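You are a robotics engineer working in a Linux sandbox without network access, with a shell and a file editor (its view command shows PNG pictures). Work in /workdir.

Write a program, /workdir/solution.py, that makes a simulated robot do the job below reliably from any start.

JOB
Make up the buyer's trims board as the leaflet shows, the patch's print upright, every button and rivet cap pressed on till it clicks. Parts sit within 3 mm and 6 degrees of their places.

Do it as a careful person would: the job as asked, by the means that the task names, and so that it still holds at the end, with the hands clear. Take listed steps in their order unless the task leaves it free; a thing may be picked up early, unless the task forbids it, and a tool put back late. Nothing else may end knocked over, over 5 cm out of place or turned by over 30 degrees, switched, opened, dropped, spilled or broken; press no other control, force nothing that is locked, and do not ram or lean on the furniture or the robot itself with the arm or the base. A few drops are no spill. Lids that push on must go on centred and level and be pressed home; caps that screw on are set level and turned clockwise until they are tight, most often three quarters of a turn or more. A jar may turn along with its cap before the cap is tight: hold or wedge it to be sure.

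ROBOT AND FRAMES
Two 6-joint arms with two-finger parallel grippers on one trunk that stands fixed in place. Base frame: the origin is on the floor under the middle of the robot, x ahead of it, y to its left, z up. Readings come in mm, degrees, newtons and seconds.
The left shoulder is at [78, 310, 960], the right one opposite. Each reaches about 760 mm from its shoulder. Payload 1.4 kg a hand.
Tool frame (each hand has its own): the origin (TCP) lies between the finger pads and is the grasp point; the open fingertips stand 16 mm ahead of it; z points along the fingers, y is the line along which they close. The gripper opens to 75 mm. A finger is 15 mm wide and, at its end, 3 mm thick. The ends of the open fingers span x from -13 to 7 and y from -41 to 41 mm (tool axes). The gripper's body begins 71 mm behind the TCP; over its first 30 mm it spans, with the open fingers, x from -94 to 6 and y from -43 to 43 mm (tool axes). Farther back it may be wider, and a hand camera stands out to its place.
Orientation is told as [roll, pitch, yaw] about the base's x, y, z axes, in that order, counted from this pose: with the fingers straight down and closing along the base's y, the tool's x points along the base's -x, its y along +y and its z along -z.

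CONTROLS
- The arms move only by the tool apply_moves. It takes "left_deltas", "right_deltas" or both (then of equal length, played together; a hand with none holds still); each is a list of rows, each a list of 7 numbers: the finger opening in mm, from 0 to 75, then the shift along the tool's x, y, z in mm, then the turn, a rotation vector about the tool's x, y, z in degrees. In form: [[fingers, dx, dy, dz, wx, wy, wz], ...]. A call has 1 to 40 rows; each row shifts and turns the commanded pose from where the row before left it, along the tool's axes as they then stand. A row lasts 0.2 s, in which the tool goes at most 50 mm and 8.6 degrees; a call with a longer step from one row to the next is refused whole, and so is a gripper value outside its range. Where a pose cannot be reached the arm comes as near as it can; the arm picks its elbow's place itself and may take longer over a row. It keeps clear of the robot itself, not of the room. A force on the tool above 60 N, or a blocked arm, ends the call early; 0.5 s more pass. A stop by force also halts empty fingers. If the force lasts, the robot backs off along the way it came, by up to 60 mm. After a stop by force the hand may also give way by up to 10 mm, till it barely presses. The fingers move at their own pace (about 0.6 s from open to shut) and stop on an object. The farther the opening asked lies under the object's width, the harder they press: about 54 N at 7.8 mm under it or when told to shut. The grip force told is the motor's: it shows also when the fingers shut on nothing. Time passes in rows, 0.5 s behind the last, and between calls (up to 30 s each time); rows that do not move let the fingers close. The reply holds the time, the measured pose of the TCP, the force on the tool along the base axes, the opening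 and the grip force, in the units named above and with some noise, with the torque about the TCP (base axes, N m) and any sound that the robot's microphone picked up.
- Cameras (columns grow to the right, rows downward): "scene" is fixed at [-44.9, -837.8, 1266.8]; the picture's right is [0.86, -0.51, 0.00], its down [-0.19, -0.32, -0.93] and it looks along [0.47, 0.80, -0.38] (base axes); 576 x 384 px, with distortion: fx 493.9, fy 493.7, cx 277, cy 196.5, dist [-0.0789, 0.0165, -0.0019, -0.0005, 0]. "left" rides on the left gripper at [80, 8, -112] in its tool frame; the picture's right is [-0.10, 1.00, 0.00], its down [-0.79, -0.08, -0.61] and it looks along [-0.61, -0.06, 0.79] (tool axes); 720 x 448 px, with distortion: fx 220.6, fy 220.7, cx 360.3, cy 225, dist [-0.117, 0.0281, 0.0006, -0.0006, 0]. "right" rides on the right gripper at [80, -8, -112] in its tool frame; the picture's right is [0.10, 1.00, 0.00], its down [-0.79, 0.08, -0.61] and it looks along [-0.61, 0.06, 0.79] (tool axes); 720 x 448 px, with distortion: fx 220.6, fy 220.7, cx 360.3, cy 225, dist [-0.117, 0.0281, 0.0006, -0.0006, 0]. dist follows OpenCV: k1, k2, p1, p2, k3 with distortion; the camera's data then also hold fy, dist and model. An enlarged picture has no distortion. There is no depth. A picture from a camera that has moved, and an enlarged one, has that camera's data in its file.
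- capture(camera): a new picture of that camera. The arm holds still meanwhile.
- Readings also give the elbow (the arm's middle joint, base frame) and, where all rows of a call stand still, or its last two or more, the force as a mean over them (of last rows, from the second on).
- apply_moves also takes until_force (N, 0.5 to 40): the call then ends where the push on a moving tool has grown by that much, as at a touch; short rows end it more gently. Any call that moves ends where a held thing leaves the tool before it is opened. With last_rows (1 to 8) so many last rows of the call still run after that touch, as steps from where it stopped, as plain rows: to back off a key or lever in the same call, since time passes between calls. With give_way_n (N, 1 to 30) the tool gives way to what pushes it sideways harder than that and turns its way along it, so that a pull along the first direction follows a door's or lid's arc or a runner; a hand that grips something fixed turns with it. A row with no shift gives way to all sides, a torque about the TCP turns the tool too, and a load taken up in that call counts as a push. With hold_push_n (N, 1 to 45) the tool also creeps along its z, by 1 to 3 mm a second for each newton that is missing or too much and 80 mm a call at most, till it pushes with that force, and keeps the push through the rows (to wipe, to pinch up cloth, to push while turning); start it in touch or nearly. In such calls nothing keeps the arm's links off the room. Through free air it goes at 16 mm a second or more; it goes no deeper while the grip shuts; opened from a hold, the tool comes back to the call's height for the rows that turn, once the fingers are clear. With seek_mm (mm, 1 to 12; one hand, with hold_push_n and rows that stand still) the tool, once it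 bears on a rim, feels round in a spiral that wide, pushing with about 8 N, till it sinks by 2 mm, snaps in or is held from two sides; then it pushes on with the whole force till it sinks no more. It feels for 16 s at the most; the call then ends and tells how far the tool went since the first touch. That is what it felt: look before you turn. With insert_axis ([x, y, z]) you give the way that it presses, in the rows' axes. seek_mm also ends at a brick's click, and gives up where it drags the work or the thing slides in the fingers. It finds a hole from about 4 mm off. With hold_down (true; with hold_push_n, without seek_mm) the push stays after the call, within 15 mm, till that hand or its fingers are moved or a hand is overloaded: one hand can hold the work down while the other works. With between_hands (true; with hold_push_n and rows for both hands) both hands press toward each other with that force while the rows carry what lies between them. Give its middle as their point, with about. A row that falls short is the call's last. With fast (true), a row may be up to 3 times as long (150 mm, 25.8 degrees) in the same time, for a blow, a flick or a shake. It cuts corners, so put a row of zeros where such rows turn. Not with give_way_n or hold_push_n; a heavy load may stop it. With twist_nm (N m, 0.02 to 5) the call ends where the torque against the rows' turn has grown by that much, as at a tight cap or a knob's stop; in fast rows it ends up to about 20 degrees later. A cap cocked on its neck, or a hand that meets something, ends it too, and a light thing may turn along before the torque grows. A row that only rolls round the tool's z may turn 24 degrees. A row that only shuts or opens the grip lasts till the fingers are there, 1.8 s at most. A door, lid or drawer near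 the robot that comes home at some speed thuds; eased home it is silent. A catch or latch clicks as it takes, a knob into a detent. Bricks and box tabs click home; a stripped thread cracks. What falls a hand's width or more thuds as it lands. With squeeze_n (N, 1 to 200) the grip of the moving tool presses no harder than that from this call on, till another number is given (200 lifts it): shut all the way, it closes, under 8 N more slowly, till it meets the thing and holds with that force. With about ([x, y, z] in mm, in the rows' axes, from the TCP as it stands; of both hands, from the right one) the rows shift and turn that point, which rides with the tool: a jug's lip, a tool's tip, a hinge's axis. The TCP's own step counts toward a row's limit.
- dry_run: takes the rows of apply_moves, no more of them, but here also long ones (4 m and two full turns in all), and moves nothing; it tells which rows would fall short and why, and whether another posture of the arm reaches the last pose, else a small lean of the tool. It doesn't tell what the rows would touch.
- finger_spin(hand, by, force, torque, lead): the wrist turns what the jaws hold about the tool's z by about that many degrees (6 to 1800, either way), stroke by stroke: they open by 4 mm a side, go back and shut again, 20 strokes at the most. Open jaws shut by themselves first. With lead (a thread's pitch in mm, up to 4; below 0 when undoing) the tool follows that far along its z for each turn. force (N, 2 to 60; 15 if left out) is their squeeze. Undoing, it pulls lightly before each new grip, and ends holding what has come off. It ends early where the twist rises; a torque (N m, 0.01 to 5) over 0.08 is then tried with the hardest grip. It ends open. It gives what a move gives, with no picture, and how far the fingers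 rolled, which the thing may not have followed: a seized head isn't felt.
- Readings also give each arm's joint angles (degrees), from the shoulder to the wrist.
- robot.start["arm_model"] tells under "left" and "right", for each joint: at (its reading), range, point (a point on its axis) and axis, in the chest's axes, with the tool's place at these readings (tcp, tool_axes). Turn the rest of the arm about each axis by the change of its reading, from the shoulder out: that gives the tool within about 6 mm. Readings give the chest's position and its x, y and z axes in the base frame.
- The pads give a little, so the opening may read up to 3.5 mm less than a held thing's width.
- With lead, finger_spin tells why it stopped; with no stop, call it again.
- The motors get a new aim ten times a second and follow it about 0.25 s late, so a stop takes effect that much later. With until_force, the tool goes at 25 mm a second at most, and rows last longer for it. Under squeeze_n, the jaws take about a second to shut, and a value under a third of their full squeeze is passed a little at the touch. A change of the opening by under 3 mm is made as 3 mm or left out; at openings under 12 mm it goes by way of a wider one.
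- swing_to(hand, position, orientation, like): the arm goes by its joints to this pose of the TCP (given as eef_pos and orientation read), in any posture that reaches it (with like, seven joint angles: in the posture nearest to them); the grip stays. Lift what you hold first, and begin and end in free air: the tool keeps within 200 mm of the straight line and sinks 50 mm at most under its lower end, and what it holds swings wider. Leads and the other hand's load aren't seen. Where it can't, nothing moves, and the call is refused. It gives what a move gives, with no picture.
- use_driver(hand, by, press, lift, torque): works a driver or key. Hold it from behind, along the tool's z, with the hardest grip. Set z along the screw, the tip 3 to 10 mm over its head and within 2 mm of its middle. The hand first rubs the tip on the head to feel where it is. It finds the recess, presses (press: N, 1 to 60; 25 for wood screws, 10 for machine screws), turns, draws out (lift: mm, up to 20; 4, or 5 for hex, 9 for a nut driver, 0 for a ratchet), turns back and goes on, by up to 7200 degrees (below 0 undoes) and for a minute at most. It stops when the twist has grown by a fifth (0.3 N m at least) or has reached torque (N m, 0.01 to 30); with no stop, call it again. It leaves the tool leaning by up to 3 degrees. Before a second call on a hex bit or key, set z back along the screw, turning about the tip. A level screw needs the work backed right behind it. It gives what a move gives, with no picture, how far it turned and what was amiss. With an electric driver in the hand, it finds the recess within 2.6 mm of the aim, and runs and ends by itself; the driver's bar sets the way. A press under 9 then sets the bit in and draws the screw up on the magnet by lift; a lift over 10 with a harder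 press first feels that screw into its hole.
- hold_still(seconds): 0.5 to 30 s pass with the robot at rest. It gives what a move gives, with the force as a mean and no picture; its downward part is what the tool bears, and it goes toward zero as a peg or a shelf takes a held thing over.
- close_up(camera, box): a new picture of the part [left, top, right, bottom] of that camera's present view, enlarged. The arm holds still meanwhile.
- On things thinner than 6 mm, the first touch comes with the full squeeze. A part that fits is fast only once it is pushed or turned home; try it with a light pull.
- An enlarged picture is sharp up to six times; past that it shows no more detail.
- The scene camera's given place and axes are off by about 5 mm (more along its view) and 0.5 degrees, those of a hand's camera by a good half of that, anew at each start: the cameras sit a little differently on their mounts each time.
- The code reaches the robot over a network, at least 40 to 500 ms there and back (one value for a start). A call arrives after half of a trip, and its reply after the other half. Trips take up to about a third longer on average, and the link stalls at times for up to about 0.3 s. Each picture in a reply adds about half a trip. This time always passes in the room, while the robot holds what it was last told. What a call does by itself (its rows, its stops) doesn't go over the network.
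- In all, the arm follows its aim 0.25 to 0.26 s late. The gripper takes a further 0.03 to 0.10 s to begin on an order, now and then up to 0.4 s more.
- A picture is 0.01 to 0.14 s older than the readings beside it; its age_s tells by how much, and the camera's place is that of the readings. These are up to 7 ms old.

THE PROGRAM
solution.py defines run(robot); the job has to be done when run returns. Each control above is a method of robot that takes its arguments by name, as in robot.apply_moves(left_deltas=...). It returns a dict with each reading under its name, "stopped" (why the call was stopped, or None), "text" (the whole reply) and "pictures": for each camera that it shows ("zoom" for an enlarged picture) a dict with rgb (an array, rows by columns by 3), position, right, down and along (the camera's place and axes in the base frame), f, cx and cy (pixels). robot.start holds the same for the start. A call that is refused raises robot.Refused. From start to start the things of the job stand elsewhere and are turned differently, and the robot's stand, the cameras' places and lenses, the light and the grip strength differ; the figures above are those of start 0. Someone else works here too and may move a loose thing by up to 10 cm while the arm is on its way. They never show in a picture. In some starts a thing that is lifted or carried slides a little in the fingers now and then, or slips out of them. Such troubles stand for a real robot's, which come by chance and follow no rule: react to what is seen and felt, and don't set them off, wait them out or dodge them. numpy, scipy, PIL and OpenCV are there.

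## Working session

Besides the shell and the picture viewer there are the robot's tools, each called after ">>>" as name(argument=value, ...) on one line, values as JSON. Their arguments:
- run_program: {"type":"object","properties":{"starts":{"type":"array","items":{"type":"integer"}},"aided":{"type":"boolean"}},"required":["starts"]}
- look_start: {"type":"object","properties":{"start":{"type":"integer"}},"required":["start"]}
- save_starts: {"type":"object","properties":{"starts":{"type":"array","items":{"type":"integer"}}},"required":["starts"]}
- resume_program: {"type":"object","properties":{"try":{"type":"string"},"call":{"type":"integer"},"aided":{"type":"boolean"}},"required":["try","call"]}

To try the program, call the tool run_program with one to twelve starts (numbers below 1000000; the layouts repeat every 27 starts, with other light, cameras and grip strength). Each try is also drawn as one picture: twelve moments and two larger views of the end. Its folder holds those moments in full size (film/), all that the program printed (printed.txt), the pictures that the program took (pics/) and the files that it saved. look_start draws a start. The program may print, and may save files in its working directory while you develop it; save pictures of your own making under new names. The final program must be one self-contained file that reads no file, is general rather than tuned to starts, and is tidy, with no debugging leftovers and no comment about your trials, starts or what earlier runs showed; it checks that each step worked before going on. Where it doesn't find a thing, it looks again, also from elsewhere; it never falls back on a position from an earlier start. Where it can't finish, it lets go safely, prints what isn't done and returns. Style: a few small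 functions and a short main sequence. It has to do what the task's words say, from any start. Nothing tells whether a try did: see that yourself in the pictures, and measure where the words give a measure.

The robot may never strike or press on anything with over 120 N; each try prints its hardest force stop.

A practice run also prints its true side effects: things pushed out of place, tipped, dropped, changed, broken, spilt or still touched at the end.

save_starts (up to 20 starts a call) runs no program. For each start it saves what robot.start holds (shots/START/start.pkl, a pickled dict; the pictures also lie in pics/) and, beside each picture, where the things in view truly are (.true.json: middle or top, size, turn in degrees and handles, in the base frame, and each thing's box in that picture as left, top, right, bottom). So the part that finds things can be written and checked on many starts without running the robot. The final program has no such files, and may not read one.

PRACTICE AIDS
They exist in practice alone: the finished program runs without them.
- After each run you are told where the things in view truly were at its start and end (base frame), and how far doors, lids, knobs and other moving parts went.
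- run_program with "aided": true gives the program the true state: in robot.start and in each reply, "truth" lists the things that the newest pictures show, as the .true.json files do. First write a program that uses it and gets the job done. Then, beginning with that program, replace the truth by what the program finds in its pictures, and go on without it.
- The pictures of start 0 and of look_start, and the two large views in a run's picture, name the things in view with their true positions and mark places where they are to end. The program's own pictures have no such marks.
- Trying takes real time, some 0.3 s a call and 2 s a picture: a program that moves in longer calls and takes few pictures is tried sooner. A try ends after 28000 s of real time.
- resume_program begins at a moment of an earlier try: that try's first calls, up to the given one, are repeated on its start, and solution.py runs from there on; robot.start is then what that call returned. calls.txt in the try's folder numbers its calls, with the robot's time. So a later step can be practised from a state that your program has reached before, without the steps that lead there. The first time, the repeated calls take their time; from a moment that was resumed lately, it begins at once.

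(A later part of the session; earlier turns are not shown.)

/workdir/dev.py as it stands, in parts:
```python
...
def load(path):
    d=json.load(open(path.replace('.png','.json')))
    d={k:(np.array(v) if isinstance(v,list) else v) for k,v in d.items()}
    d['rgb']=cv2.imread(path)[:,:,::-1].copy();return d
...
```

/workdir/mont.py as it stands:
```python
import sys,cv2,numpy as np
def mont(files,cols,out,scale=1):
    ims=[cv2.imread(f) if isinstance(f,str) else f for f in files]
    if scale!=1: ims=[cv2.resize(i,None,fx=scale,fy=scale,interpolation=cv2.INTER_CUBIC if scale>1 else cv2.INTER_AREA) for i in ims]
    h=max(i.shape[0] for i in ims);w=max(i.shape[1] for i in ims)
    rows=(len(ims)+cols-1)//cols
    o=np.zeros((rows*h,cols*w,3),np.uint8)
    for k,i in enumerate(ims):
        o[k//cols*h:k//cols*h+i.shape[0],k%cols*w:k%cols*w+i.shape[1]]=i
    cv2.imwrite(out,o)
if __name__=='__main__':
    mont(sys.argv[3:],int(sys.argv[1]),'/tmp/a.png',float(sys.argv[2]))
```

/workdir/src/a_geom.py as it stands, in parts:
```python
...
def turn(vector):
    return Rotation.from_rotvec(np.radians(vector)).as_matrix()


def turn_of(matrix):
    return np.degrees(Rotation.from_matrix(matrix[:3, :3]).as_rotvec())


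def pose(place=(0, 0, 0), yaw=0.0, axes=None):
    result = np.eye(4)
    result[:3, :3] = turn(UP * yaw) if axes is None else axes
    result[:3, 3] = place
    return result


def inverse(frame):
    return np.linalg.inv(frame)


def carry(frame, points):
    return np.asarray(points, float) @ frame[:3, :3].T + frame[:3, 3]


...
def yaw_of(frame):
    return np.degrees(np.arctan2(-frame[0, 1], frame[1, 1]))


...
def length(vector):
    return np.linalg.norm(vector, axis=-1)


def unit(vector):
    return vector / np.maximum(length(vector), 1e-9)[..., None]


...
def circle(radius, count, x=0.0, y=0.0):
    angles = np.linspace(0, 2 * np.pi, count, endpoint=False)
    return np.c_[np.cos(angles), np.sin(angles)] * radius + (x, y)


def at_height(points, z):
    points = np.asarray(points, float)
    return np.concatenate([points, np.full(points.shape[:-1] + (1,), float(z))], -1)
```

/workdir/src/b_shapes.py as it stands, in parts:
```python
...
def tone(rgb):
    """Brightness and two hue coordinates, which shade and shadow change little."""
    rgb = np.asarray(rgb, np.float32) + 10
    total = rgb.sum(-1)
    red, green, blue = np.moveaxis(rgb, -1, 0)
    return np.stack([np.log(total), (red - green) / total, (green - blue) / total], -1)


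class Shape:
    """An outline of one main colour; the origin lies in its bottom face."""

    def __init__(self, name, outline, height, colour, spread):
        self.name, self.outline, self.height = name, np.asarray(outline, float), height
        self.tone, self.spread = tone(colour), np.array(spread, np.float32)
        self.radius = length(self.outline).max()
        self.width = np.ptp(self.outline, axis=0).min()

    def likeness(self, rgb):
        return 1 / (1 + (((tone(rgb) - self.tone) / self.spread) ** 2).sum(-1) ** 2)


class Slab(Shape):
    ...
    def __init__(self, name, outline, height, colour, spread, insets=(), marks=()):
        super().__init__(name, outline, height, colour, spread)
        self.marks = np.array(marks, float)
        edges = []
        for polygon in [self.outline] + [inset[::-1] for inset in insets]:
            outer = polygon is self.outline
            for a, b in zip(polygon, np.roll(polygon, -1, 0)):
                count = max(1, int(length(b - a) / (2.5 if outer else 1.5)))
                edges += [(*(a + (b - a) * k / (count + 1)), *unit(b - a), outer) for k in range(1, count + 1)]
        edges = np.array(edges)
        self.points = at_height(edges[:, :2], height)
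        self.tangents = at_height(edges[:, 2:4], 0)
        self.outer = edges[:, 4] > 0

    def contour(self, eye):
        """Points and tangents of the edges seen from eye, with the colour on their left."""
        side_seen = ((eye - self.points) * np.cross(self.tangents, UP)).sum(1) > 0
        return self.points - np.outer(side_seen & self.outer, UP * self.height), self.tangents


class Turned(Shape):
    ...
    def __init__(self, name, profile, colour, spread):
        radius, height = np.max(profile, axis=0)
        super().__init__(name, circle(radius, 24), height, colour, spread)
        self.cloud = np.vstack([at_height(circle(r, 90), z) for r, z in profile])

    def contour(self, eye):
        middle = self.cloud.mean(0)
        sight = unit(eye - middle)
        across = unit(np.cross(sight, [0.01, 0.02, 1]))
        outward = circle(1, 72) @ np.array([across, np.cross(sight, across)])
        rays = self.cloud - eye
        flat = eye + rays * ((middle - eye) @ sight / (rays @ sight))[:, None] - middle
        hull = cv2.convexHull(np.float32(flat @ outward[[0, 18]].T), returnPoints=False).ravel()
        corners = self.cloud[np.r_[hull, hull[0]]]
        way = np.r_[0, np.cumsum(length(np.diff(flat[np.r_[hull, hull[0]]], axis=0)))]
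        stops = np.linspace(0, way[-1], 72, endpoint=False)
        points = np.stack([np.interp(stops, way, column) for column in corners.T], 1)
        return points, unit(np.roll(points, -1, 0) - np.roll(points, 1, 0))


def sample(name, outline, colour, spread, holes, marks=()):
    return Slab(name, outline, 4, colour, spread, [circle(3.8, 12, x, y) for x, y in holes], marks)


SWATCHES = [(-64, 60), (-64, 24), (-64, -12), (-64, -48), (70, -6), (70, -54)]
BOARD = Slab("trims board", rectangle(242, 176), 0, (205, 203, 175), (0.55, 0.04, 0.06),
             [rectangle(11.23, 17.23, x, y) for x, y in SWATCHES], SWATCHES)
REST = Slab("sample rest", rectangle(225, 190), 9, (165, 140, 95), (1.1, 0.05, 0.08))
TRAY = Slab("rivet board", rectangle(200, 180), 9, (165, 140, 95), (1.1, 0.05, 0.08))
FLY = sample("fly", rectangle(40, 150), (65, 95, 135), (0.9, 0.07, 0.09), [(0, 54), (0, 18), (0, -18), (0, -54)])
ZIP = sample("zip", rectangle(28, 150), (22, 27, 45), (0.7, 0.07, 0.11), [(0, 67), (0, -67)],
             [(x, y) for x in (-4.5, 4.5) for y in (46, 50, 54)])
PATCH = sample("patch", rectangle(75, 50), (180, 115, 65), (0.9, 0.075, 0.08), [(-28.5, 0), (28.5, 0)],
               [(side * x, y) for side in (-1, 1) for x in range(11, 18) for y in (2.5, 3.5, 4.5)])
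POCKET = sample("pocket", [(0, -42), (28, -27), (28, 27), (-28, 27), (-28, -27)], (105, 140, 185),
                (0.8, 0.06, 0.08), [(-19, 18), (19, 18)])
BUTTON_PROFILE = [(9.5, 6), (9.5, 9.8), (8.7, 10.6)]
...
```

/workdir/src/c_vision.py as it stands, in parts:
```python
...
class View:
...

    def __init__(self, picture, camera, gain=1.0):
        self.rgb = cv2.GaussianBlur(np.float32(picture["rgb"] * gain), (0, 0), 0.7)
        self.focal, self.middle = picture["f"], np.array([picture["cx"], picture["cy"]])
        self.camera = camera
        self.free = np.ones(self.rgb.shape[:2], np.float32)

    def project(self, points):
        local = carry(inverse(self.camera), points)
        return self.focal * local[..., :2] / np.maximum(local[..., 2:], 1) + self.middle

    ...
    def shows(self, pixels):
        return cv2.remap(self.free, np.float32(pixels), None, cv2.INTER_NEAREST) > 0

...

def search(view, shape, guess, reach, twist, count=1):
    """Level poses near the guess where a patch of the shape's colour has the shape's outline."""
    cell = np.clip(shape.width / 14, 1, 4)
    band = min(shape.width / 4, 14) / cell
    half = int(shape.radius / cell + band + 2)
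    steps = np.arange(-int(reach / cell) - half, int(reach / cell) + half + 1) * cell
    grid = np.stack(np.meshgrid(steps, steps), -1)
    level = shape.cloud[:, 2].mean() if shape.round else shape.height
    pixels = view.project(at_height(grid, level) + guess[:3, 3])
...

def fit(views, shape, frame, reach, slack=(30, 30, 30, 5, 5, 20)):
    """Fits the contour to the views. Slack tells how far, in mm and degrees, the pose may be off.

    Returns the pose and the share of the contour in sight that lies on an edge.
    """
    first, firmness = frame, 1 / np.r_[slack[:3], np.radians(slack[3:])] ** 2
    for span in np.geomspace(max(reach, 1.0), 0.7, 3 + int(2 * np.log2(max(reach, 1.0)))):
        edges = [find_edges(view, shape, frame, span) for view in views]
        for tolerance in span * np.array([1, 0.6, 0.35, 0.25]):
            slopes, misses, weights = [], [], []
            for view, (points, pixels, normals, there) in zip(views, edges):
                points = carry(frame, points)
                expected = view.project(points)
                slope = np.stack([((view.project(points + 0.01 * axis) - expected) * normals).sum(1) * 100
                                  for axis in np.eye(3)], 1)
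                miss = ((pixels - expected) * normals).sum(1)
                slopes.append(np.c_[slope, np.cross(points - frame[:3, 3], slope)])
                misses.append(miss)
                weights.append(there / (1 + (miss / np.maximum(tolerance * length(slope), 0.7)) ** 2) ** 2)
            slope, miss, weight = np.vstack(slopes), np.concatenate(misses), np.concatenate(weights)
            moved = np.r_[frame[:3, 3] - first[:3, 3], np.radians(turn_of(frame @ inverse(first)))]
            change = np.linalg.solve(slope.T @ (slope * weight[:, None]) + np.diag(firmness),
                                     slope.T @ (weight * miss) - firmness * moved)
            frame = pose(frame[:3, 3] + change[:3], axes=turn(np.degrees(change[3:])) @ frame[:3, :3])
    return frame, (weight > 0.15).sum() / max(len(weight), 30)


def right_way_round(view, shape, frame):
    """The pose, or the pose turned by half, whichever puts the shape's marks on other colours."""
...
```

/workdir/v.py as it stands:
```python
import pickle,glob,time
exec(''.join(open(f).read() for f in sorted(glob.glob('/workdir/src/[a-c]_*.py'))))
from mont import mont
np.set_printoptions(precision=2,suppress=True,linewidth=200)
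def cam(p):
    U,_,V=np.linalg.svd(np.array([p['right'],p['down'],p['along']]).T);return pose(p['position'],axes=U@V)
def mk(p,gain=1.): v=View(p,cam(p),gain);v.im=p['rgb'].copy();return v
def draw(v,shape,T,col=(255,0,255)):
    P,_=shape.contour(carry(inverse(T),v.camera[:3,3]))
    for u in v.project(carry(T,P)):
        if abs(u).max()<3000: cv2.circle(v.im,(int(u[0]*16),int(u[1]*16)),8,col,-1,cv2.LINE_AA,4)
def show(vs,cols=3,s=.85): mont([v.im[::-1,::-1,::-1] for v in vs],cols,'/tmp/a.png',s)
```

View /tmp/a.png

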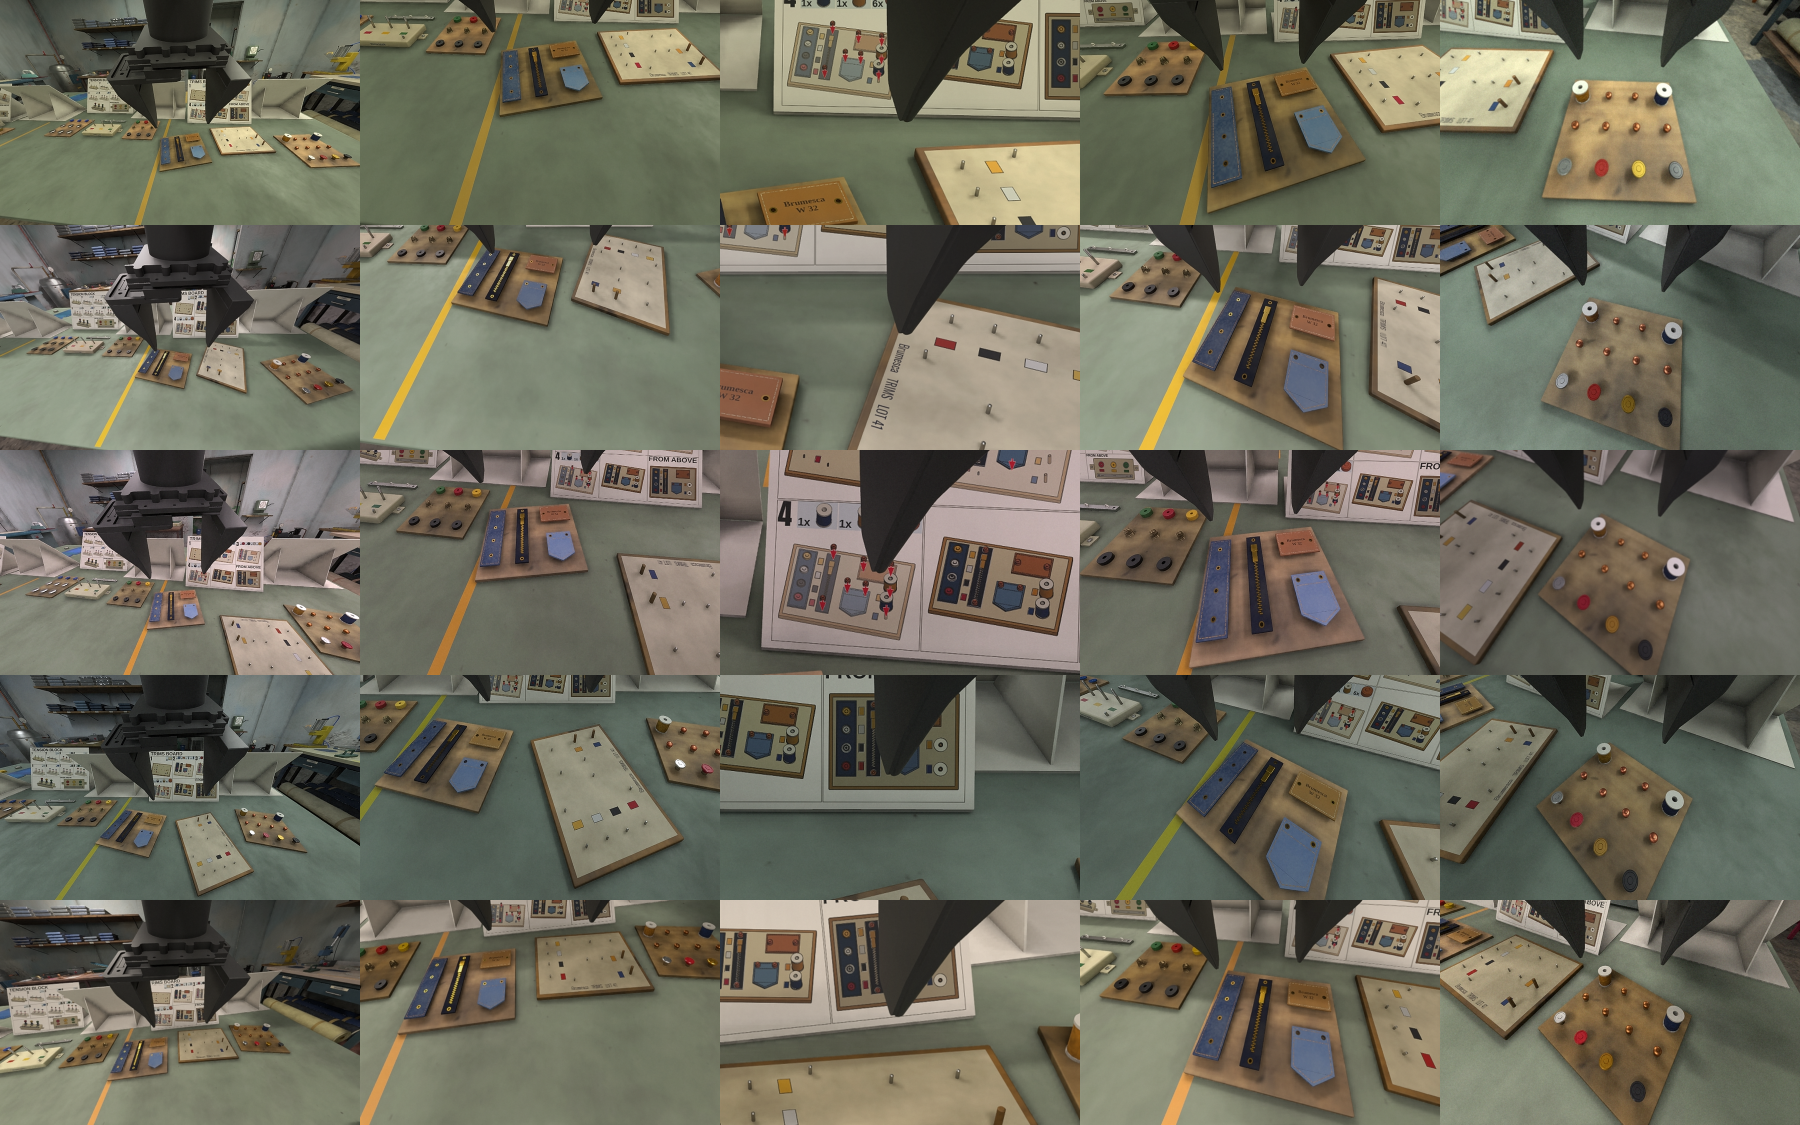

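```bash
cd /workdir && python3 - <<'E'
s=open('/workdir/src/c_vision.py').read()
i=s.index('def search');j=s.index('def fit(')
s=s[:i]+'''def edge_field(tones, shown, blur):
    """Strength and direction of the edges in a top view, as two channels of doubled angle."""
    scaled = cv2.GaussianBlur(tones / np.float32([0.25, 0.04, 0.05]), (0, 0), 0.6)
    dy, dx = np.gradient(scaled, axis=(0, 1))
    xx, yy, xy = (dx * dx).sum(-1), (dy * dy).sum(-1), (dx * dy).sum(-1)
    weight = cv2.erode(np.float32(shown), np.ones((3, 3))) / (xx + yy + 0.12)
    return [cv2.GaussianBlur(part * weight, (0, 0), blur) * blur for part in (xx - yy, 2 * xy)]


def search(view, shape, guess, reach, twist, count=1):
    """Level poses near the guess where edges and colour suit the shape, the best first."""
    cell = np.clip(shape.width / 16, 0.8, 4)
    band = min(shape.width / 4, 14) / cell
    half = int(shape.radius / cell + band + 2)
    steps = np.arange(-int(reach / cell) - half, int(reach / cell) + half + 1) * cell
    grid = np.stack(np.meshgrid(steps, steps), -1)
    pixels = view.project(at_height(grid, shape.level) + guess[:3, 3])
    tones, shown = tone(view.colours(pixels)), view.shows(pixels)
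    like = np.float32(np.where(shown, likeness(tones, shape.tone, shape.spread * 1.6), 0.5))
    field = edge_field(tones, shown, band / 3)
    stride = np.degrees(band * cell / shape.radius) * 0.7
    turns = 0 if shape.round else int(twist / stride)
    best, best_yaw = np.zeros(like.shape), np.zeros(like.shape)
    for yaw in yaw_of(guess) + np.arange(-turns, turns + 1) * stride:
        inside = np.zeros((2 * half + 1,) * 2, np.uint8)
        corners = shape.outline @ turn(UP * yaw)[:2, :2].T / cell + half
        cv2.fillConvexPoly(inside, np.int32(corners * 16), 1, shift=4)
        inner, outer = ((side > 0) & (cv2.distanceTransform(side, cv2.DIST_L2, 3) <= band)
                        for side in (inside, 1 - inside))
        within, around = (cv2.filter2D(like, -1, np.float32(side / side.sum())) for side in (inner, outer))
        dy, dx = np.gradient(cv2.GaussianBlur(np.float32(inside), (0, 0), 0.8))
        edges = sum(cv2.filter2D(part, -1, kernel / (dx * dx + dy * dy).sum())
                    for part, kernel in zip(field, (dx * dx - dy * dy, 2 * dx * dy)))
        score = within * (edges + within - around)
        best_yaw[score > best] = yaw
        best = np.maximum(best, score)
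    best[length(grid) > reach] = 0
    found = []
    search.score = []
    while len(found) < count and best.max() > 0.1:
        peak = np.unravel_index(best.argmax(), best.shape)
        found.append(pose(guess[:3, 3] + at_height(grid[peak], 0), best_yaw[peak]))
        search.score.append(round(best.max(), 2))
        best[length(grid - grid[peak]) < shape.width * 0.8] = 0
    return found


def find_edges(view, shape, frame, reach):
    """For each contour point in sight: the point, the edge nearest to it, its normal, and if one is there."""
    points, tangents = shape.contour(carry(inverse(frame), view.camera[:3, 3]))
    pixels = view.project(carry(frame, points))
    along = unit(view.project(carry(frame, points + 0.1 * tangents)) - pixels)
    normals = np.c_[-along[:, 1], along[:, 0]]
    scale = view.focal / length(frame[:3, 3] - view.camera[:3, 3])
    span = max(reach * scale, 2.0)
    step = max(0.5, span / 16)
    band = int(max(0.6 * span, 1.1 * scale, 2.0) / step)
    half = int(span / step) + band
    offsets = np.arange(-half, half + 1) * step
    line = pixels[:, None] + offsets[:, None] * normals[:, None]
    colours, shown = view.colours(line), view.shows(line)
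    seen = shown[:, abs(offsets) <= max(2.0, step)].all(1)
    tones = tone(colours)
    own = np.median(tones[seen, :band].reshape(-1, 3), axis=0) if seen.any() else shape.tone
    like = likeness(tones, own, shape.spread)
    before = np.float32([[1] * band + [0] * (band + 1)]) / band
    within, beyond = cv2.filter2D(like, -1, before), cv2.filter2D(like, -1, before[:, ::-1])
    contrast = length(np.gradient(colours, axis=1))
    sharp = np.tanh(contrast / (min(step, 1.5) * (3 + 0.07 * colours.mean(-1))))
    score = (within - beyond) * (0.5 + 0.5 * sharp) + 0.4 * sharp * within
    rows = np.arange(len(points))
    rough = (score * np.exp(-0.5 * (offsets / span) ** 2) * (abs(offsets) <= span)).argmax(1)
    close = abs(offsets - offsets[rough, None]) <= 1.5
    peak = (contrast * close).argmax(1).clip(2, len(offsets) - 3)
    around = peak[:, None] + np.arange(-2, 3)
    weights = contrast[rows[:, None], around]
    weights = weights - 0.9 * weights.min(1, keepdims=True) + 1e-6
    offset = (offsets[around] * weights).sum(1) / weights.sum(1)
    there = (score[rows, rough] > 0.2) & shown[rows, peak]
    return points[seen], (pixels + offset[:, None] * normals)[seen], normals[seen], there[seen]


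'''+s[j:]
s=s.replace("picture, camera, gain=1.0","picture, camera").replace('picture["rgb"] * gain','picture["rgb"]')
open('/workdir/src/c_vision.py','w').write(s)
s=open('/workdir/src/b_shapes.py').read()
s=s.replace('''
    def likeness(self, rgb):
        return 1 / (1 + (((tone(rgb) - self.tone) / self.spread) ** 2).sum(-1) ** 2)
''','').replace('''class Shape:''','''def likeness(tones, reference, spread):
    return 1 / (1 + (((tones - reference) / spread) ** 2).sum(-1) ** 2)


class Shape:''').replace("        self.marks = np.array(marks, float)\n","        self.marks, self.level = np.array(marks, float), height\n").replace("for r, z in profile])\n","for r, z in profile])\n        self.level = (self.cloud[:, 2].min() + height) / 2\n")
s=s.replace('(205, 203, 175), (0.55, 0.04, 0.06)','(175, 167, 142), (0.45, 0.035, 0.05)').replace('(165, 140, 95), (1.1, 0.05, 0.08)','(130, 105, 75), (1.0, 0.045, 0.07)').replace('(65, 95, 135), (0.9, 0.07, 0.09)','(60, 76, 104), (0.8, 0.06, 0.08)').replace('(22, 27, 45), (0.7, 0.07, 0.11)','(28, 30, 42), (0.6, 0.06, 0.09)').replace('(180, 115, 65), (0.9, 0.075, 0.08)','(145, 98, 58), (0.9, 0.05, 0.06)').replace('(105, 140, 185)','(98, 120, 150)').replace('(0.8, 0.06, 0.08), [(-19','(0.7, 0.05, 0.07), [(-19')
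open('/workdir/src/b_shapes.py','w').write(s)
E
sed -i 's/def mk(p,gain=1.): v=View(p,cam(p),gain)/def mk(p): v=View(p,cam(p))/' v.py
cat > t1.py <<'E'
from v import *
N={'trims board':(BOARD,11),'button fly sample':(FLY,0),'zip sample':(ZIP,0),'waistband patch':(PATCH,0),'pocket sample':(POCKET,0),'sample rest':(REST,0)}
vs=[]
for f in sorted(glob.glob('runs/01[35]*/survey.pkl')):
    L=pickle.load(open(f,'rb'));tr={t['name']:t for t in L['truth']};print(f)
    V={k:mk(L[k][0]) for k in('trims board','zip sample','rivet cap','wideleft')};vs+=[V['zip sample']]
    for n,(s,dz) in N.items():
        if n not in tr: continue
        v=V['trims board' if s is BOARD else 'rivet cap' if s is TRAY else 'zip sample']
        T0=pose([*tr[n]['centre'][:2],tr[n]['foot_top_z'][0]+dz],tr[n]['yaw'])
        if s is POCKET: T0=T0@pose((0,7.5,0))
        t=time.time();c=search(V['wideleft'],s,pose((480,150,740+T0[2,3]-tr['trims board']['foot_top_z'][0])),500,180 if s is POCKET else 90,3);g=[(float(a),int(length((T-T0)[:2,3]))) for a,T in zip(search.score,c)];t=time.time()-t
        c=search(v,s,T0,50,20)
        if not c: print(n,'none');continue
        T,q=fit([v],s,c[0],min(12,s.width/5));draw(v,s,T)
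        T2=right_way_round(v,s,T)
        print(f'  {s.name[:6]:6s} {search.score[0]} q{q:.2f}',(T[:3,3]-T0[:3,3]).round(),turn_of(T@inverse(T0)).round(1),right_way_round.d.round() if len(s.marks) else '',g[:2])
show(vs)
E
python3 t1.py
```

```text
runs/013_start27/survey.pkl
  trims  0.94 q0.93 [-6.  1.  0.] [-0.1  1.3  0.8] [100.  20.] [(1.09, 9), (0.4, 313)]
  fly    1.2 q0.74 [ -3.  -4. -10.] [-15.8  -9.1  -0.9]  [(1.09, 15), (0.68, 19)]
  zip    1.26 q0.96 [-4. -4. -1.] [-0.7  1.1  0.6] [117.   3.] [(0.86, 14), (0.61, 38)]
  patch  1.12 q0.83 [-4. -5.  1.] [-6.2  5.2 -1.5] [24.  4.] [(1.0, 19), (0.32, 58)]
  pocket 1.41 q0.83 [-6. -7. -2.] [1.  1.7 0.7]  [(1.4, 17), (0.45, 172)]
  sample 0.83 q0.92 [-4. -4. -2.] [-0.5  1.6  0.6]  [(0.79, 15), (0.56, 294)]
runs/013_start28/survey.pkl
  trims  0.95 q0.96 [ 5. -3. -2.] [-0.8 -0.3  0.6] [142.  28.] [(1.03, 12), (0.59, 425)]
  fly    1.26 q0.78 [ 8.  7. -7.] [-0.6 -2.1 -0.4]  [(1.25, 8), (0.63, 25)]
  zip    1.21 q1.00 [ 5.  5. -2.] [ 0.1 -0.3  0.1] [84.  4.] [(0.8, 7), (0.56, 16)]
  patch  1.23 q0.86 [10.  4. -6.] [-1.1  2.2 -0.6] [40.  3.] [(1.02, 9), (0.23, 44)]
  pocket 1.19 q0.83 [ 7.  4. -6.] [1.2 0.7 0. ]  [(1.36, 10), (0.42, 161)]
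  sample 0.78 q0.92 [ 8.  5. -5.] [ 0.3 -0.3  0.1]  [(0.72, 10), (0.56, 316)]
runs/015_start30/survey.pkl
  trims  0.78 q0.95 [-1. -5. -4.] [-0.3  0.7 -0.5] [124.  24.] [(0.85, 22), (0.41, 245)]
  fly    0.86 q0.74 [ 1. -2. -9.] [-0.4  0.7 -1.2]  [(0.6, 30), (0.34, 8)]
  zip    0.91 q0.98 [-2. -2. -7.] [ 0.1  1.  -1.1] [92.  4.] [(0.44, 61), (0.36, 19)]
  patch  1.1 q0.82 [-2. -5. -7.] [-4.4  6.3 -3.4] [26.  3.] [(0.99, 30), (0.49, 293)]
  pocket 1.03 q0.82 [-4. -4. -8.] [ 1.3  1.5 -1.1]  [(0.92, 24), (0.42, 132)]
runs/015_start33/survey.pkl
  trims  0.9 q0.97 [ 10. -20.  10.] [-3.2 -3.4  2.6] [108.  22.] [(0.77, 47), (0.53, 535)]
  fly    1.21 q0.85 [15.  2.  7.] [-5.8 -2.   2.6]  [(1.07, 34), (0.7, 66)]
  zip    1.24 q1.00 [18. -1.  7.] [-1.7 -4.   2.5] [130.   2.] [(0.51, 92), (0.38, 32)]
  patch  0.93 q0.87 [24. -2.  5.] [-0.5  0.4  0.9] [36.  6.] [(0.73, 53), (0.36, 75)]
  pocket 1.23 q1.00 [19. -3.  1.] [ 0.7 -3.   2.5]  [(1.24, 34), (0.42, 194)]
runs/015_start34/survey.pkl
  trims  0.63 q0.95 [-9.  2. -7.] [-1.   3.9 -0.8] [135.  24.] [(0.79, 32), (0.47, 445)]
  fly    0.84 q0.85 [ -3.  -8. -12.] [-1.9  2.6 -0.8]  [(0.61, 62), (0.5, 35)]
  zip    0.96 q0.89 [-5. -9. -7.] [-2.2  2.8 -0.7] [77.  3.] [(0.48, 39), (0.46, 60)]
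  patch  1.24 q0.82 [ -3. -11. -10.] [-4.5  5.8 -1.8] [43.  3.] [(0.92, 58), (0.34, 222)]
  pocket 1.13 q0.76 [ -6. -10.  -4.] [-2.8  2.1 -0.9]  [(0.88, 43), (0.43, 126)]
runs/015_start36/survey.pkl
  trims  0.68 q0.94 [ 0. 20.  2.] [ 1.6  2.  -0.1] [108.  17.] [(0.49, 551), (0.42, 14)]
  fly    0.92 q0.76 [-10.   8.  -9.] [-0.6  1.4 -0.4]  [(0.58, 50), (0.37, 18)]
  zip    1.03 q1.00 [-12.   7.  -4.] [0.2 3.3 0. ] [77.  4.] [(0.43, 343), (0.4, 34)]
  patch  1.05 q0.82 [ -7.   4. -13.] [-2.5  6.2 -0.9] [39.  3.] [(0.9, 49), (0.34, 77)]
  pocket 1.03 q0.86 [-12.   5.  -5.] [1.3 3.3 0.2]  [(0.75, 40), (0.32, 149)]
  sample 0.59 q0.99 [-10.   7.  -7.] [0.2 3.1 0. ]  [(0.38, 266), (0.38, 34)]
runs/015_start41/survey.pkl
  trims  0.89 q0.95 [ 1. -2. -3.] [ 0.   1.1 -2. ] [162.  29.] [(1.0, 14), (0.46, 338)]
  fly    0.93 q0.70 [ 14.  -2. -21.] [-6.  -1.6 -3.7]  [(0.67, 18), (0.42, 39)]
  zip    0.99 q0.97 [ 3. -3. -7.] [-0.   0.9 -2.1] [78.  5.] [(0.48, 47), (0.38, 250)]
  patch  1.42 q0.77 [ 2. -5. -6.] [-0.5 -0.3 -1.9] [20.  7.] [(1.16, 20), (0.28, 34)]
  pocket 1.2 q0.82 [ 1. -2. -5.] [ 0.2  3.  -2.4]  [(1.21, 12), (0.4, 143)]
runs/015_start45/survey.pkl
  trims  1.09 q0.94 [ 7. -0.  2.] [ 0.3 -1.2 -2.5] [93. 13.] [(1.27, 10), (0.48, 380)]
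  fly    1.43 q0.66 [7. 9. 1.] [-2.8 -0.8 -2.8]  [(1.39, 26), (0.74, 58)]
  zip    1.31 q0.96 [3. 7. 1.] [ 0.3 -0.  -1.9] [76.  2.] [(1.1, 21), (0.68, 13)]
  patch  0.67 q0.82 [ 1.  6. -1.] [ 2.5  2.8 -1.9] [36.  3.] [(0.62, 18), (0.22, 359)]
  pocket 1.11 q0.97 [-1. 10. -1.] [ 1.6  1.  -2.1]  [(1.48, 17), (0.48, 184)]
  sample 0.75 q0.79 [ 3.  8. -0.] [ 1.7 -0.5 -2. ]  [(0.88, 20), (0.67, 304)]
runs/015_start50/survey.pkl
  trims  0.99 q0.94 [ 4. -5.  2.] [-1.5 -0.9  2.5] [104.  15.] [(0.85, 12), (0.47, 364)]
  fly    1.08 q0.81 [ 4.  5. -5.] [-2.2 -3.8  1.9]  [(0.86, 13), (0.52, 45)]
  zip    1.14 q0.96 [ 5.  3. -2.] [-0.4 -1.4  2.5] [81.  5.] [(0.59, 60), (0.38, 8)]
  patch  1.1 q0.83 [15.  3. -6.] [-4.8  1.6 -0.1] [33.  4.] [(0.99, 4), (0.57, 410)]
  pocket 1.21 q0.96 [ 9. -0. -3.] [ 0.7 -0.5  2.5]  [(1.02, 3), (0.35, 152)]
  sample 0.97 q0.91 [ 8.  2. -4.] [ 0.  -1.7  2.6]  [(0.85, 276), (0.8, 7)]
```

```bash
cd /workdir && cat > t3.py <<'E'
from v import *
L=pickle.load(open('runs/016_start28/samples.pkl','rb'));S=pickle.load(open('runs/016_start28/survey.pkl','rb'))
tr={t['name']:t for t in S['truth']}
N={'button fly sample':FLY,'zip sample':ZIP,'waistband patch':PATCH,'pocket sample':POCKET}
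def sides(v,s,T):
    P,px,n,ok=find_edges(v,s,T,1.2);W=carry(T,P);m=((px-v.project(W))*n).sum(1)*length(W-v.camera[:3,3])/v.focal
    idx=length(P[:,None,:2]-s.points[None,:,:2]).argmin(1)
    key=np.where(s.outer[idx],np.degrees(np.arctan2(-s.tangents[idx,0],s.tangents[idx,1])).round(),999)
    return ' '.join(f"{int(k)}{'b' if P[key==k,2].mean()<1 else 't'}:{np.median(m[(key==k)&ok]):.2f}" for k in np.unique(key) if ((key==k)&ok).sum()>2)
out=[]
for n,s in N.items():
  for k in range(3):
    vs=[mk(p) for p in L[n,k]];vs[1].camera=vs[0].camera
    T0=pose([*tr[n]['centre'][:2],tr[n]['foot_top_z'][0]],tr[n]['yaw'])
    c=search(vs[0],s,T0,40,10);T,q=fit(vs,s,c[0],6,(30,30,5,1,1,20));print(s.name,round(q,2),T[:3,3].round(1),turn_of(T@inverse(T0)).round(1),sides(vs[1],s,T))
    v=vs[1];u=v.project(carry(T,s.points));c=u.mean(0);sc=min(3,560/np.ptp(u,axis=0).max())
    M=np.array([[-sc,0,300+sc*c[0]],[0,-sc,300+sc*c[1]]]);im=cv2.warpAffine(v.im,M,(600,600),flags=cv2.INTER_CUBIC)
    P,_=s.contour(carry(inverse(T),v.camera[:3,3]))
    for p in v.project(carry(T,P))@M[:,:2].T+M[:,2]: cv2.circle(im,(int(p[0]*16),int(p[1]*16)),16,(255,0,255),-1,cv2.LINE_AA,4)
    if k<2 and s is not ZIP: out.append(im[:,:,::-1])
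mont(out,3,'/tmp/a.png')
E
python3 t3.py
```

```text
fly 0.95 [544.5 483.8 762.1] [ 0.3 -1.2  0. ] -180t:0.01 -90b:0.96 0b:-0.19 90t:-0.07 999t:0.11
fly 0.86 [542.3 483.7 764.4] [-0.1 -0.9  0. ] -180t:0.01 -90b:0.01 0b:-0.03 90t:-0.18 999t:0.08
fly 0.85 [543.  483.6 763.7] [ 0.6 -0.4  0.2] -180t:-0.10 -90b:-0.03 0t:-0.06 90t:-0.11 999t:0.14
zip 1.0 [550.1 416.2 762.6] [ 0.1 -0.4  0.1] -180t:0.05 0b:-0.06 90t:-0.06 999t:0.19
zip 0.92 [551.7 419.1 761.7] [ 0.  -0.8  0.1] -180t:0.04 -90b:-0.03 0b:-0.05 90t:-0.05 999t:0.15
zip 0.83 [552.1 417.3 762.6] [ 0.1 -0.   0.1] -180b:0.05 -90b:-0.06 0t:0.00 90t:-0.12 999t:0.10
patch 0.66 [612.8 336.7 761.7] [0.  3.2 0.4] -180t:0.05 -90b:-0.03 0t:0.18 90t:-0.05 999t:0.23
patch 0.84 [610.5 337.6 763.8] [-0.  -0.2  0. ] -180t:0.03 -90b:-0.03 0t:-0.06 90t:0.03 999t:0.09
patch 0.67 [609.7 337.3 763.9] [-0.3  0.4 -0.1] -180b:-0.01 -90b:-0.04 0t:0.00 90t:-0.03 999t:0.07
pocket 0.91 [524.  327.3 762.2] [-0.2  2.2 -0.1] -180t:0.07 -118b:-0.23 -62b:0.04 0t:-0.04 90t:0.03 999t:0.05
pocket 0.89 [522.3 328.9 763.4] [ 0.  -0.6  0.1] -180t:0.01 -118b:0.02 -62b:-0.02 0t:-0.03 90t:0.01 999t:0.08
pocket 0.76 [522.8 328.  762.4] [ 0.1 -0.3  0.1] -180b:0.01 -118b:-0.03 -62b:0.01 0t:-0.04 90t:-0.00 999t:0.10
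```

View /tmp/a.png

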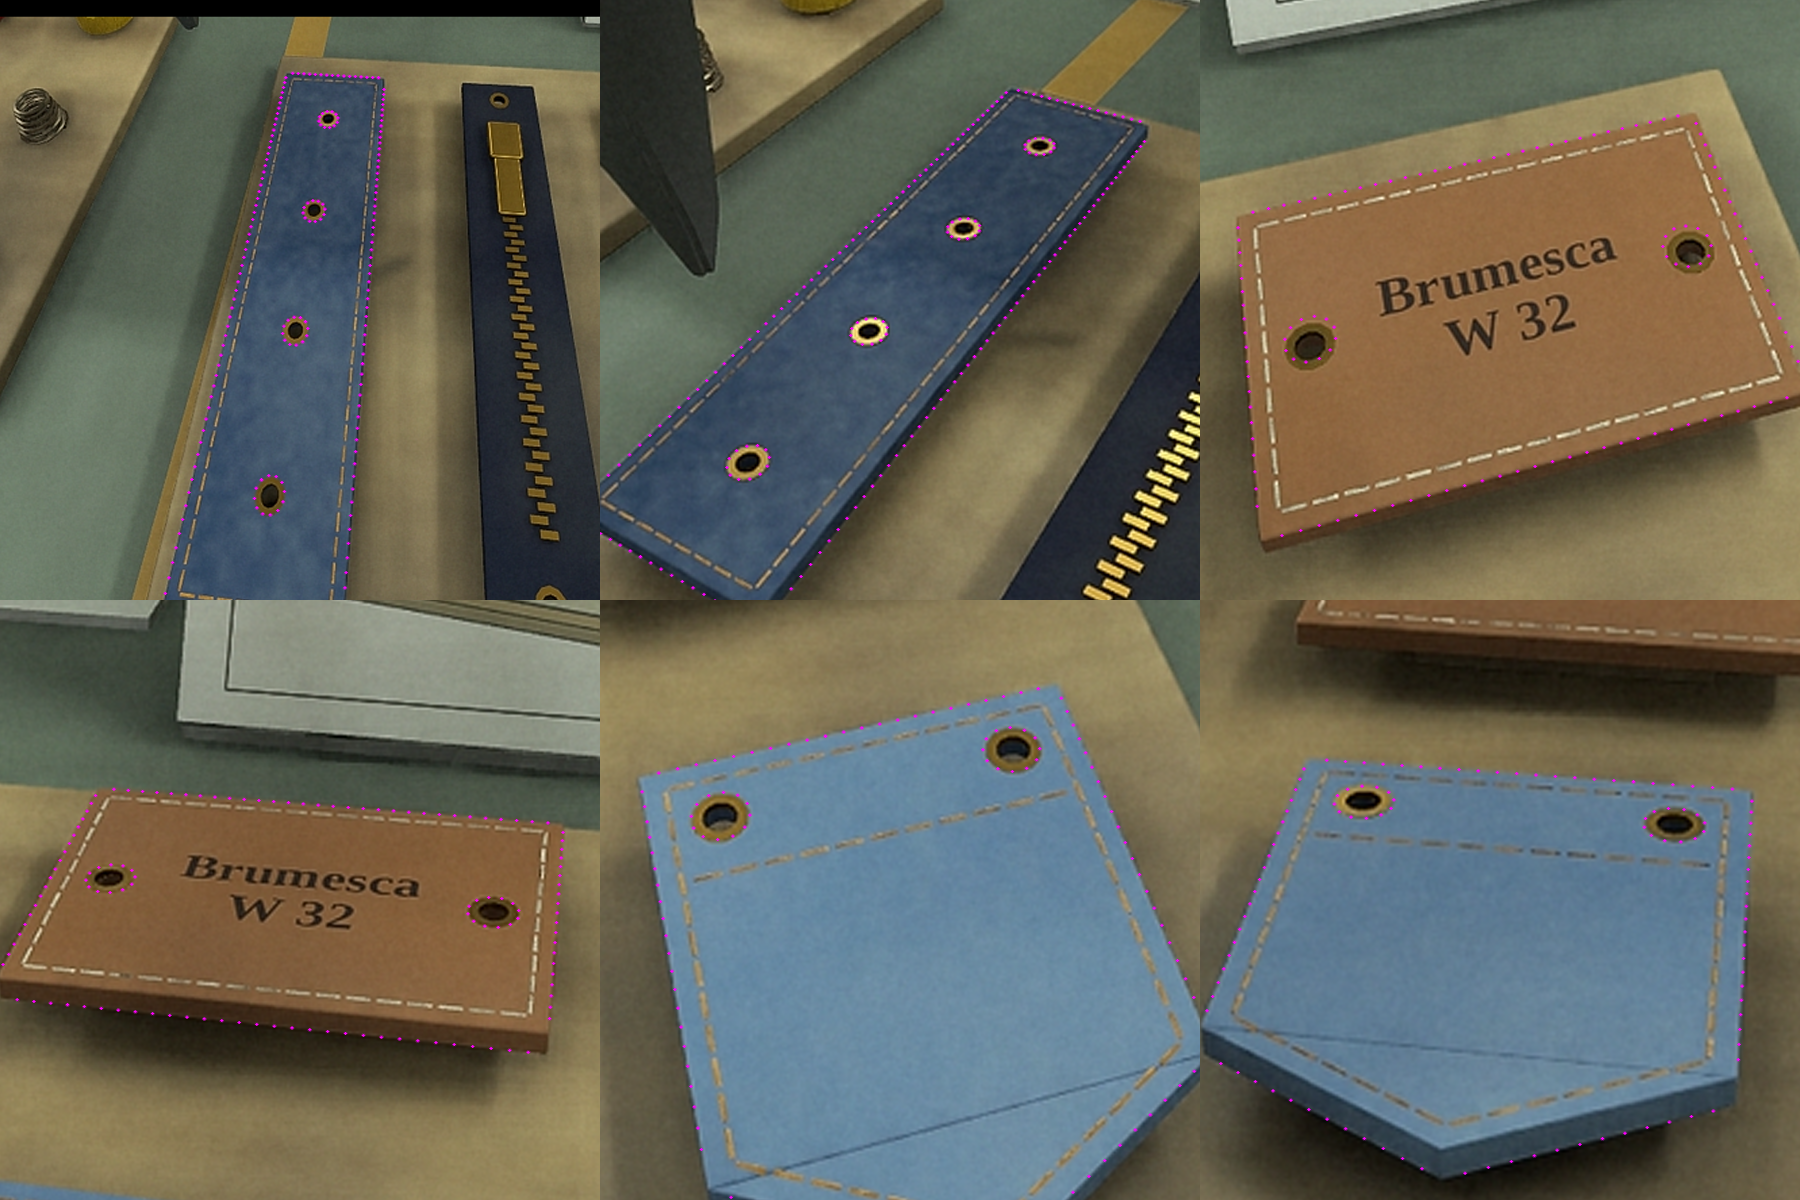

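```bash
cd /workdir && python3 - <<'E'
s=open('/workdir/src/c_vision.py').read()
i=s.index('def find_edges');j=s.index('def fit(')
s=s[:i]+'''def find_edges(view, shape, frame, reach):
    """For each contour point in sight: the point, the edge nearest to it, its normal, and if one is there."""
    points, feet, tangents = shape.contour(carry(inverse(frame), view.camera[:3, 3]))
    pixels = view.project(carry(frame, points))
    along = unit(view.project(carry(frame, points + 0.1 * tangents)) - pixels)
    normals = np.c_[-along[:, 1], along[:, 0]]
    side = ((view.project(carry(frame, feet)) - pixels) * normals).sum(1)
    scale = view.focal / length(frame[:3, 3] - view.camera[:3, 3])
    span = max(reach * scale, 2.0)
    step = max(0.5, span / 16)
    band = int(max(0.6 * span, 1.1 * scale, 2.0) / step)
    half = int(span / step) + band
    offsets = np.arange(-half, half + 1) * step
    upper = pixels[:, None] + offsets[:, None] * normals[:, None]
    lower = upper + (side[:, None] * normals)[:, None]
    shown = view.shows(upper) & view.shows(lower)
    seen = shown[:, abs(offsets) <= max(2.0, step)].all(1)
    upper, lower = view.colours(upper), view.colours(lower)
    own = np.median(tone(upper[seen, :band]), axis=(0, 1)) if seen.any() else shape.tone
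    before = np.float32([[1] * band + [0] * (band + 1)]) / band
    within = cv2.filter2D(likeness(tone(upper), own, shape.spread), -1, before)
    beyond = cv2.filter2D(likeness(tone(lower), own, shape.spread), -1, before[:, ::-1])
    sharp = sum(np.log1p((length(np.gradient(line, axis=1)) / min(step, 1.5) / (2 + 0.04 * line.mean(-1))) ** 2)
                for line in (upper, lower))
    score = (within - beyond) / 2 + np.tanh(sharp / 4) * (within - beyond / 2)
    rows = np.arange(len(points))
    rough = (score * np.exp(-0.5 * (offsets / span) ** 2) * (abs(offsets) <= span)).argmax(1)
    peak = (sharp * (abs(offsets - offsets[rough, None]) <= 1.5)).argmax(1).clip(2, len(offsets) - 3)
    around = peak[:, None] + np.arange(-2, 3)
    weights = sharp[rows[:, None], around]
    weights = weights - 0.9 * weights.min(1, keepdims=True) + 1e-6
    offset = (offsets[around] * weights).sum(1) / weights.sum(1)
    there = (score[rows, rough] > 0.2) & shown[rows, peak]
    return points[seen], (pixels + offset[:, None] * normals)[seen], normals[seen], there[seen]


'''+s[j:]
open('/workdir/src/c_vision.py','w').write(s)
s=open('/workdir/src/b_shapes.py').read()
s=s.replace('"""Points and tangents of the edges seen from eye, with the colour on their left."""','"""The edges seen from eye: points, the feet of side faces under them, and tangents."""')
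s=s.replace("return self.points - np.outer","return self.points, self.points - np.outer").replace("return points, unit(","return points, points, unit(").replace("circle(3.8,","circle(3.72,")
open('/workdir/src/b_shapes.py','w').write(s)
E
sed -i 's/P,_=s.contour/_,P,_=s.contour/' t3.py; sed -i 's/P,_=shape.contour/_,P,_=shape.contour/' v.py; python3 t3.py | cut -c1-60; sed -i "s/;g=\[/;g=[/; s/t=time.time();c=search(V\['wideleft'\].*$/g=[]/" t1.py; python3 t1.py | cut -c1-62 | grep -v trims | paste - - | column -t -s$'\t'
```

```text
fly 1.0 [544.2 483.5 762.9] [-0.5 -0.9  0.1] -180t:0.02 -90t
fly 0.96 [542.2 483.6 764.4] [ 0.3 -0.8  0. ] -180t:-0.01 -9
fly 0.84 [543.  483.6 763.7] [ 0.7 -0.4  0.2] -180t:-0.05 -9
zip 0.99 [550.  416.2 762.5] [-0.2 -0.4  0.1] -180t:0.04 0t:
zip 0.96 [549.8 418.3 762.6] [-0.5 -1.1 -0.1] -180t:0.04 -90
zip 0.87 [550.1 417.3 763.2] [ 0.3 -0.4  0.2] -180t:0.01 -90
patch 0.76 [611.3 336.5 762.3] [ 0.2 -0.2  0.2] -180t:-0.02 
patch 0.85 [610.2 337.5 764. ] [-0.1 -0.5 -0. ] -180t:0.05 -
patch 0.72 [609.3 337.4 764.2] [-0.2  0.3 -0.2] -180t:0.02 -
pocket 0.92 [522.9 327.3 762.6] [ 0.1 -0.4 -0. ] -180t:-0.02
pocket 0.88 [522.  328.9 763.5] [ 0.1 -0.6  0.1] -180t:0.01 
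pocket 0.85 [522.6 328.1 762.5] [ 0.1 -0.4  0.2] -180t:0.01 bash: column: command not found
```

```bash
cd /workdir && python3 t1.py | cut -c1-52 | grep -v trims | grep -v sample| grep -v runs | paste - - - -
cat > t4.py <<'E'
from v import *
L=pickle.load(open('runs/016_start28/round.pkl','rb'))
T0=pose([524,-170,748],-79)
def crop(v,s,T,size=300,pts=None):
    _,P,_=s.contour(carry(inverse(T),v.camera[:3,3]));u=v.project(carry(T,P));c=u.mean(0);sc=size*.75/np.ptp(u,axis=0).max()
    M=np.array([[-sc,0,size/2+sc*c[0]],[0,-sc,size/2+sc*c[1]]]);im=cv2.warpAffine(v.im,M,(size,size),flags=cv2.INTER_CUBIC)
    if pts is not None: u=np.vstack([u,v.project(carry(T,pts))])
    for p in u@M[:,:2].T+M[:,2]: cv2.circle(im,(int(p[0]*16),int(p[1]*16)),12,(0,255,255),-1,cv2.LINE_AA,4)
    return im[:,:,::-1]
if __name__=='__main__':
 out=[]
 for j,(s,p) in enumerate(((RED,(-25,-55,17)),(CAP,(75,0,17)),(SPOOL,(75,55,9)))):
  for k in range(3):
    vs=[mk(p) for p in L['round',j,k]];vs[1].camera=vs[0].camera
    c=search(vs[0],TRAY,T0,40,10);B,q=fit(vs,TRAY,c[0],10)
    G=B@pose(p);c=search(vs[1],s,G,15,0)
    T,q2=fit(vs[1:],s,pose(c[0][:3,3],axes=B[:3,:3]),2.5,(30,30,30,.01,.01,.01))
    print(s.name,round(q,2),round(q2,2),search.score,carry(inverse(G),T[:3,3]),unit(carry(inverse(G),vs[0].camera[:3,3])))
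    out.append(crop(vs[1],s,T,360,at_height(circle(5,30),0) if s is RED else None))
 mont(out,5,'/tmp/a.png')
E
python3 t4.py
```

```text
  fly    1.2 q0.69 [-3. -5. -7.] [-13.5  -7.6  -0.5]	  zip    1.26 q0.96 [-4. -4. -2.] [0.8 1.3 0.6] [117	  patch  1.12 q0.67 [-8. -5.  4.] [-4.1  2.7 -0.6] [	  pocket 1.41 q0.79 [-7. -7.  0.] [-0.3  1.   0.5]  
  fly    1.26 q0.83 [ 6.  5. -3.] [-0.3 -0.8  0. ]  	  zip    1.21 q0.98 [ 6.  5. -3.] [-0.3 -0.5  0.2] [	  patch  1.23 q0.82 [ 7.  4. -4.] [ 0.5 -1.2  0.3] [	  pocket 1.19 q0.79 [ 6.  4. -4.] [ 0.  -0.7 -0.1]  
  fly    0.86 q0.77 [-0. -2. -8.] [-0.1  0.7 -1.2]  	  zip    0.91 q0.98 [-2. -2. -8.] [ 0.1  1.  -1.1] [	  patch  1.1 q0.85 [-6. -3. -3.] [-2.7  3.6 -2.4] [2	  pocket 1.03 q0.79 [-5. -3. -7.] [-0.3  0.  -1.1]  
  fly    1.21 q0.89 [14.  0.  8.] [-1.8 -3.9  2.6]  	  zip    1.24 q0.87 [17. -1.  7.] [-0.5 -2.8  2.9] [	  patch  0.93 q0.75 [24. -1.  6.] [-0.5 -0.7  1.1] [	  pocket 1.23 q0.97 [19. -3.  2.] [ 0.1 -4.1  2.6]  
  fly    0.84 q0.88 [ -4.  -8. -10.] [-2.   2.5 -0.8	  zip    0.96 q0.95 [-5. -9. -8.] [-2.   2.5 -0.7] [	  patch  1.24 q0.77 [ -6. -10.  -8.] [-3.1  3.2 -1. 	  pocket 1.13 q0.79 [-7. -9. -2.] [-3.3  2.2 -1. ]  
  fly    0.92 q0.78 [-11.   7.  -6.] [-0.2  2.2 -0.1	  zip    1.03 q0.99 [-11.   7.  -5.] [0.2 2.9 0.1] [	  patch  1.05 q0.73 [ -7.   5. -13.] [-3.5  4.9 -0.3	  pocket 1.03 q0.79 [-13.   6.  -4.] [0.1 1.9 0.1]  
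  fly    0.93 q0.88 [ 1. -4. -1.] [ 2.   2.2 -1.8]  	  zip    0.99 q0.96 [ 4. -3. -8.] [-0.5  0.8 -2.1] [	  patch  1.42 q0.81 [-0. -4. -3.] [-0.1 -2.6 -1.1] [	  pocket 1.2 q0.81 [-1. -1. -4.] [-0.8  1.3 -2.5]  [
  fly    1.43 q0.82 [6. 7. 3.] [ 1.6 -1.2 -2.2]  []	  zip    1.31 q0.96 [2. 7. 2.] [ 1.2  0.4 -1.8] [74.	  patch  0.67 q0.75 [-1.  6. -0.] [ 2.1 -0.9 -1.8] [	  pocket 1.11 q0.96 [-1. 10. -1.] [ 1.5  0.3 -2. ]  
  fly    1.08 q0.83 [ 3.  4. -2.] [-1.  -2.2  2.6]  	  zip    1.14 q0.96 [ 5.  2. -2.] [-2.  -1.4  2.5] [	  patch  1.1 q0.78 [13.  3. -5.] [-4.1  0.9  0.5] [3	  pocket 1.21 q0.96 [ 9.  0. -2.] [ 0.2 -1.5  2.5]  
red button 0.83 0.62 [np.float64(1.3)] [-0.99 -1.55 -7.51] [ 0.1  -0.34  0.93]
red button 0.86 0.96 [np.float64(1.27)] [ 0.   -4.03 -0.45] [ 0.13 -0.69  0.71]
red button 0.78 0.85 [np.float64(0.95)] [-0.18 -4.43  0.17] [ 0.15 -0.89  0.43]
rivet cap 0.89 0.99 [np.float64(1.01)] [ 0.05 -5.68  3.47] [-0.01 -0.38  0.93]
rivet cap 0.86 1.0 [np.float64(0.76)] [ 0.18 -5.7   1.53] [-0.04 -0.73  0.68]
rivet cap 0.75 0.56 [np.float64(0.8)] [ 2.15 16.96 -9.78] [-0.05 -0.92  0.4 ]
spool 0.58 0.99 [np.float64(1.18)] [ 0.15 -5.28  1.59] [ 0.01 -0.51  0.86]
spool 0.79 0.89 [np.float64(1.16)] [  0.09 -10.63   3.59] [-0.02 -0.82  0.58]
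spool 0.74 0.74 [np.float64(0.54)] [  3.81  87.39 -14.95] [-0.04 -0.95  0.31]
```

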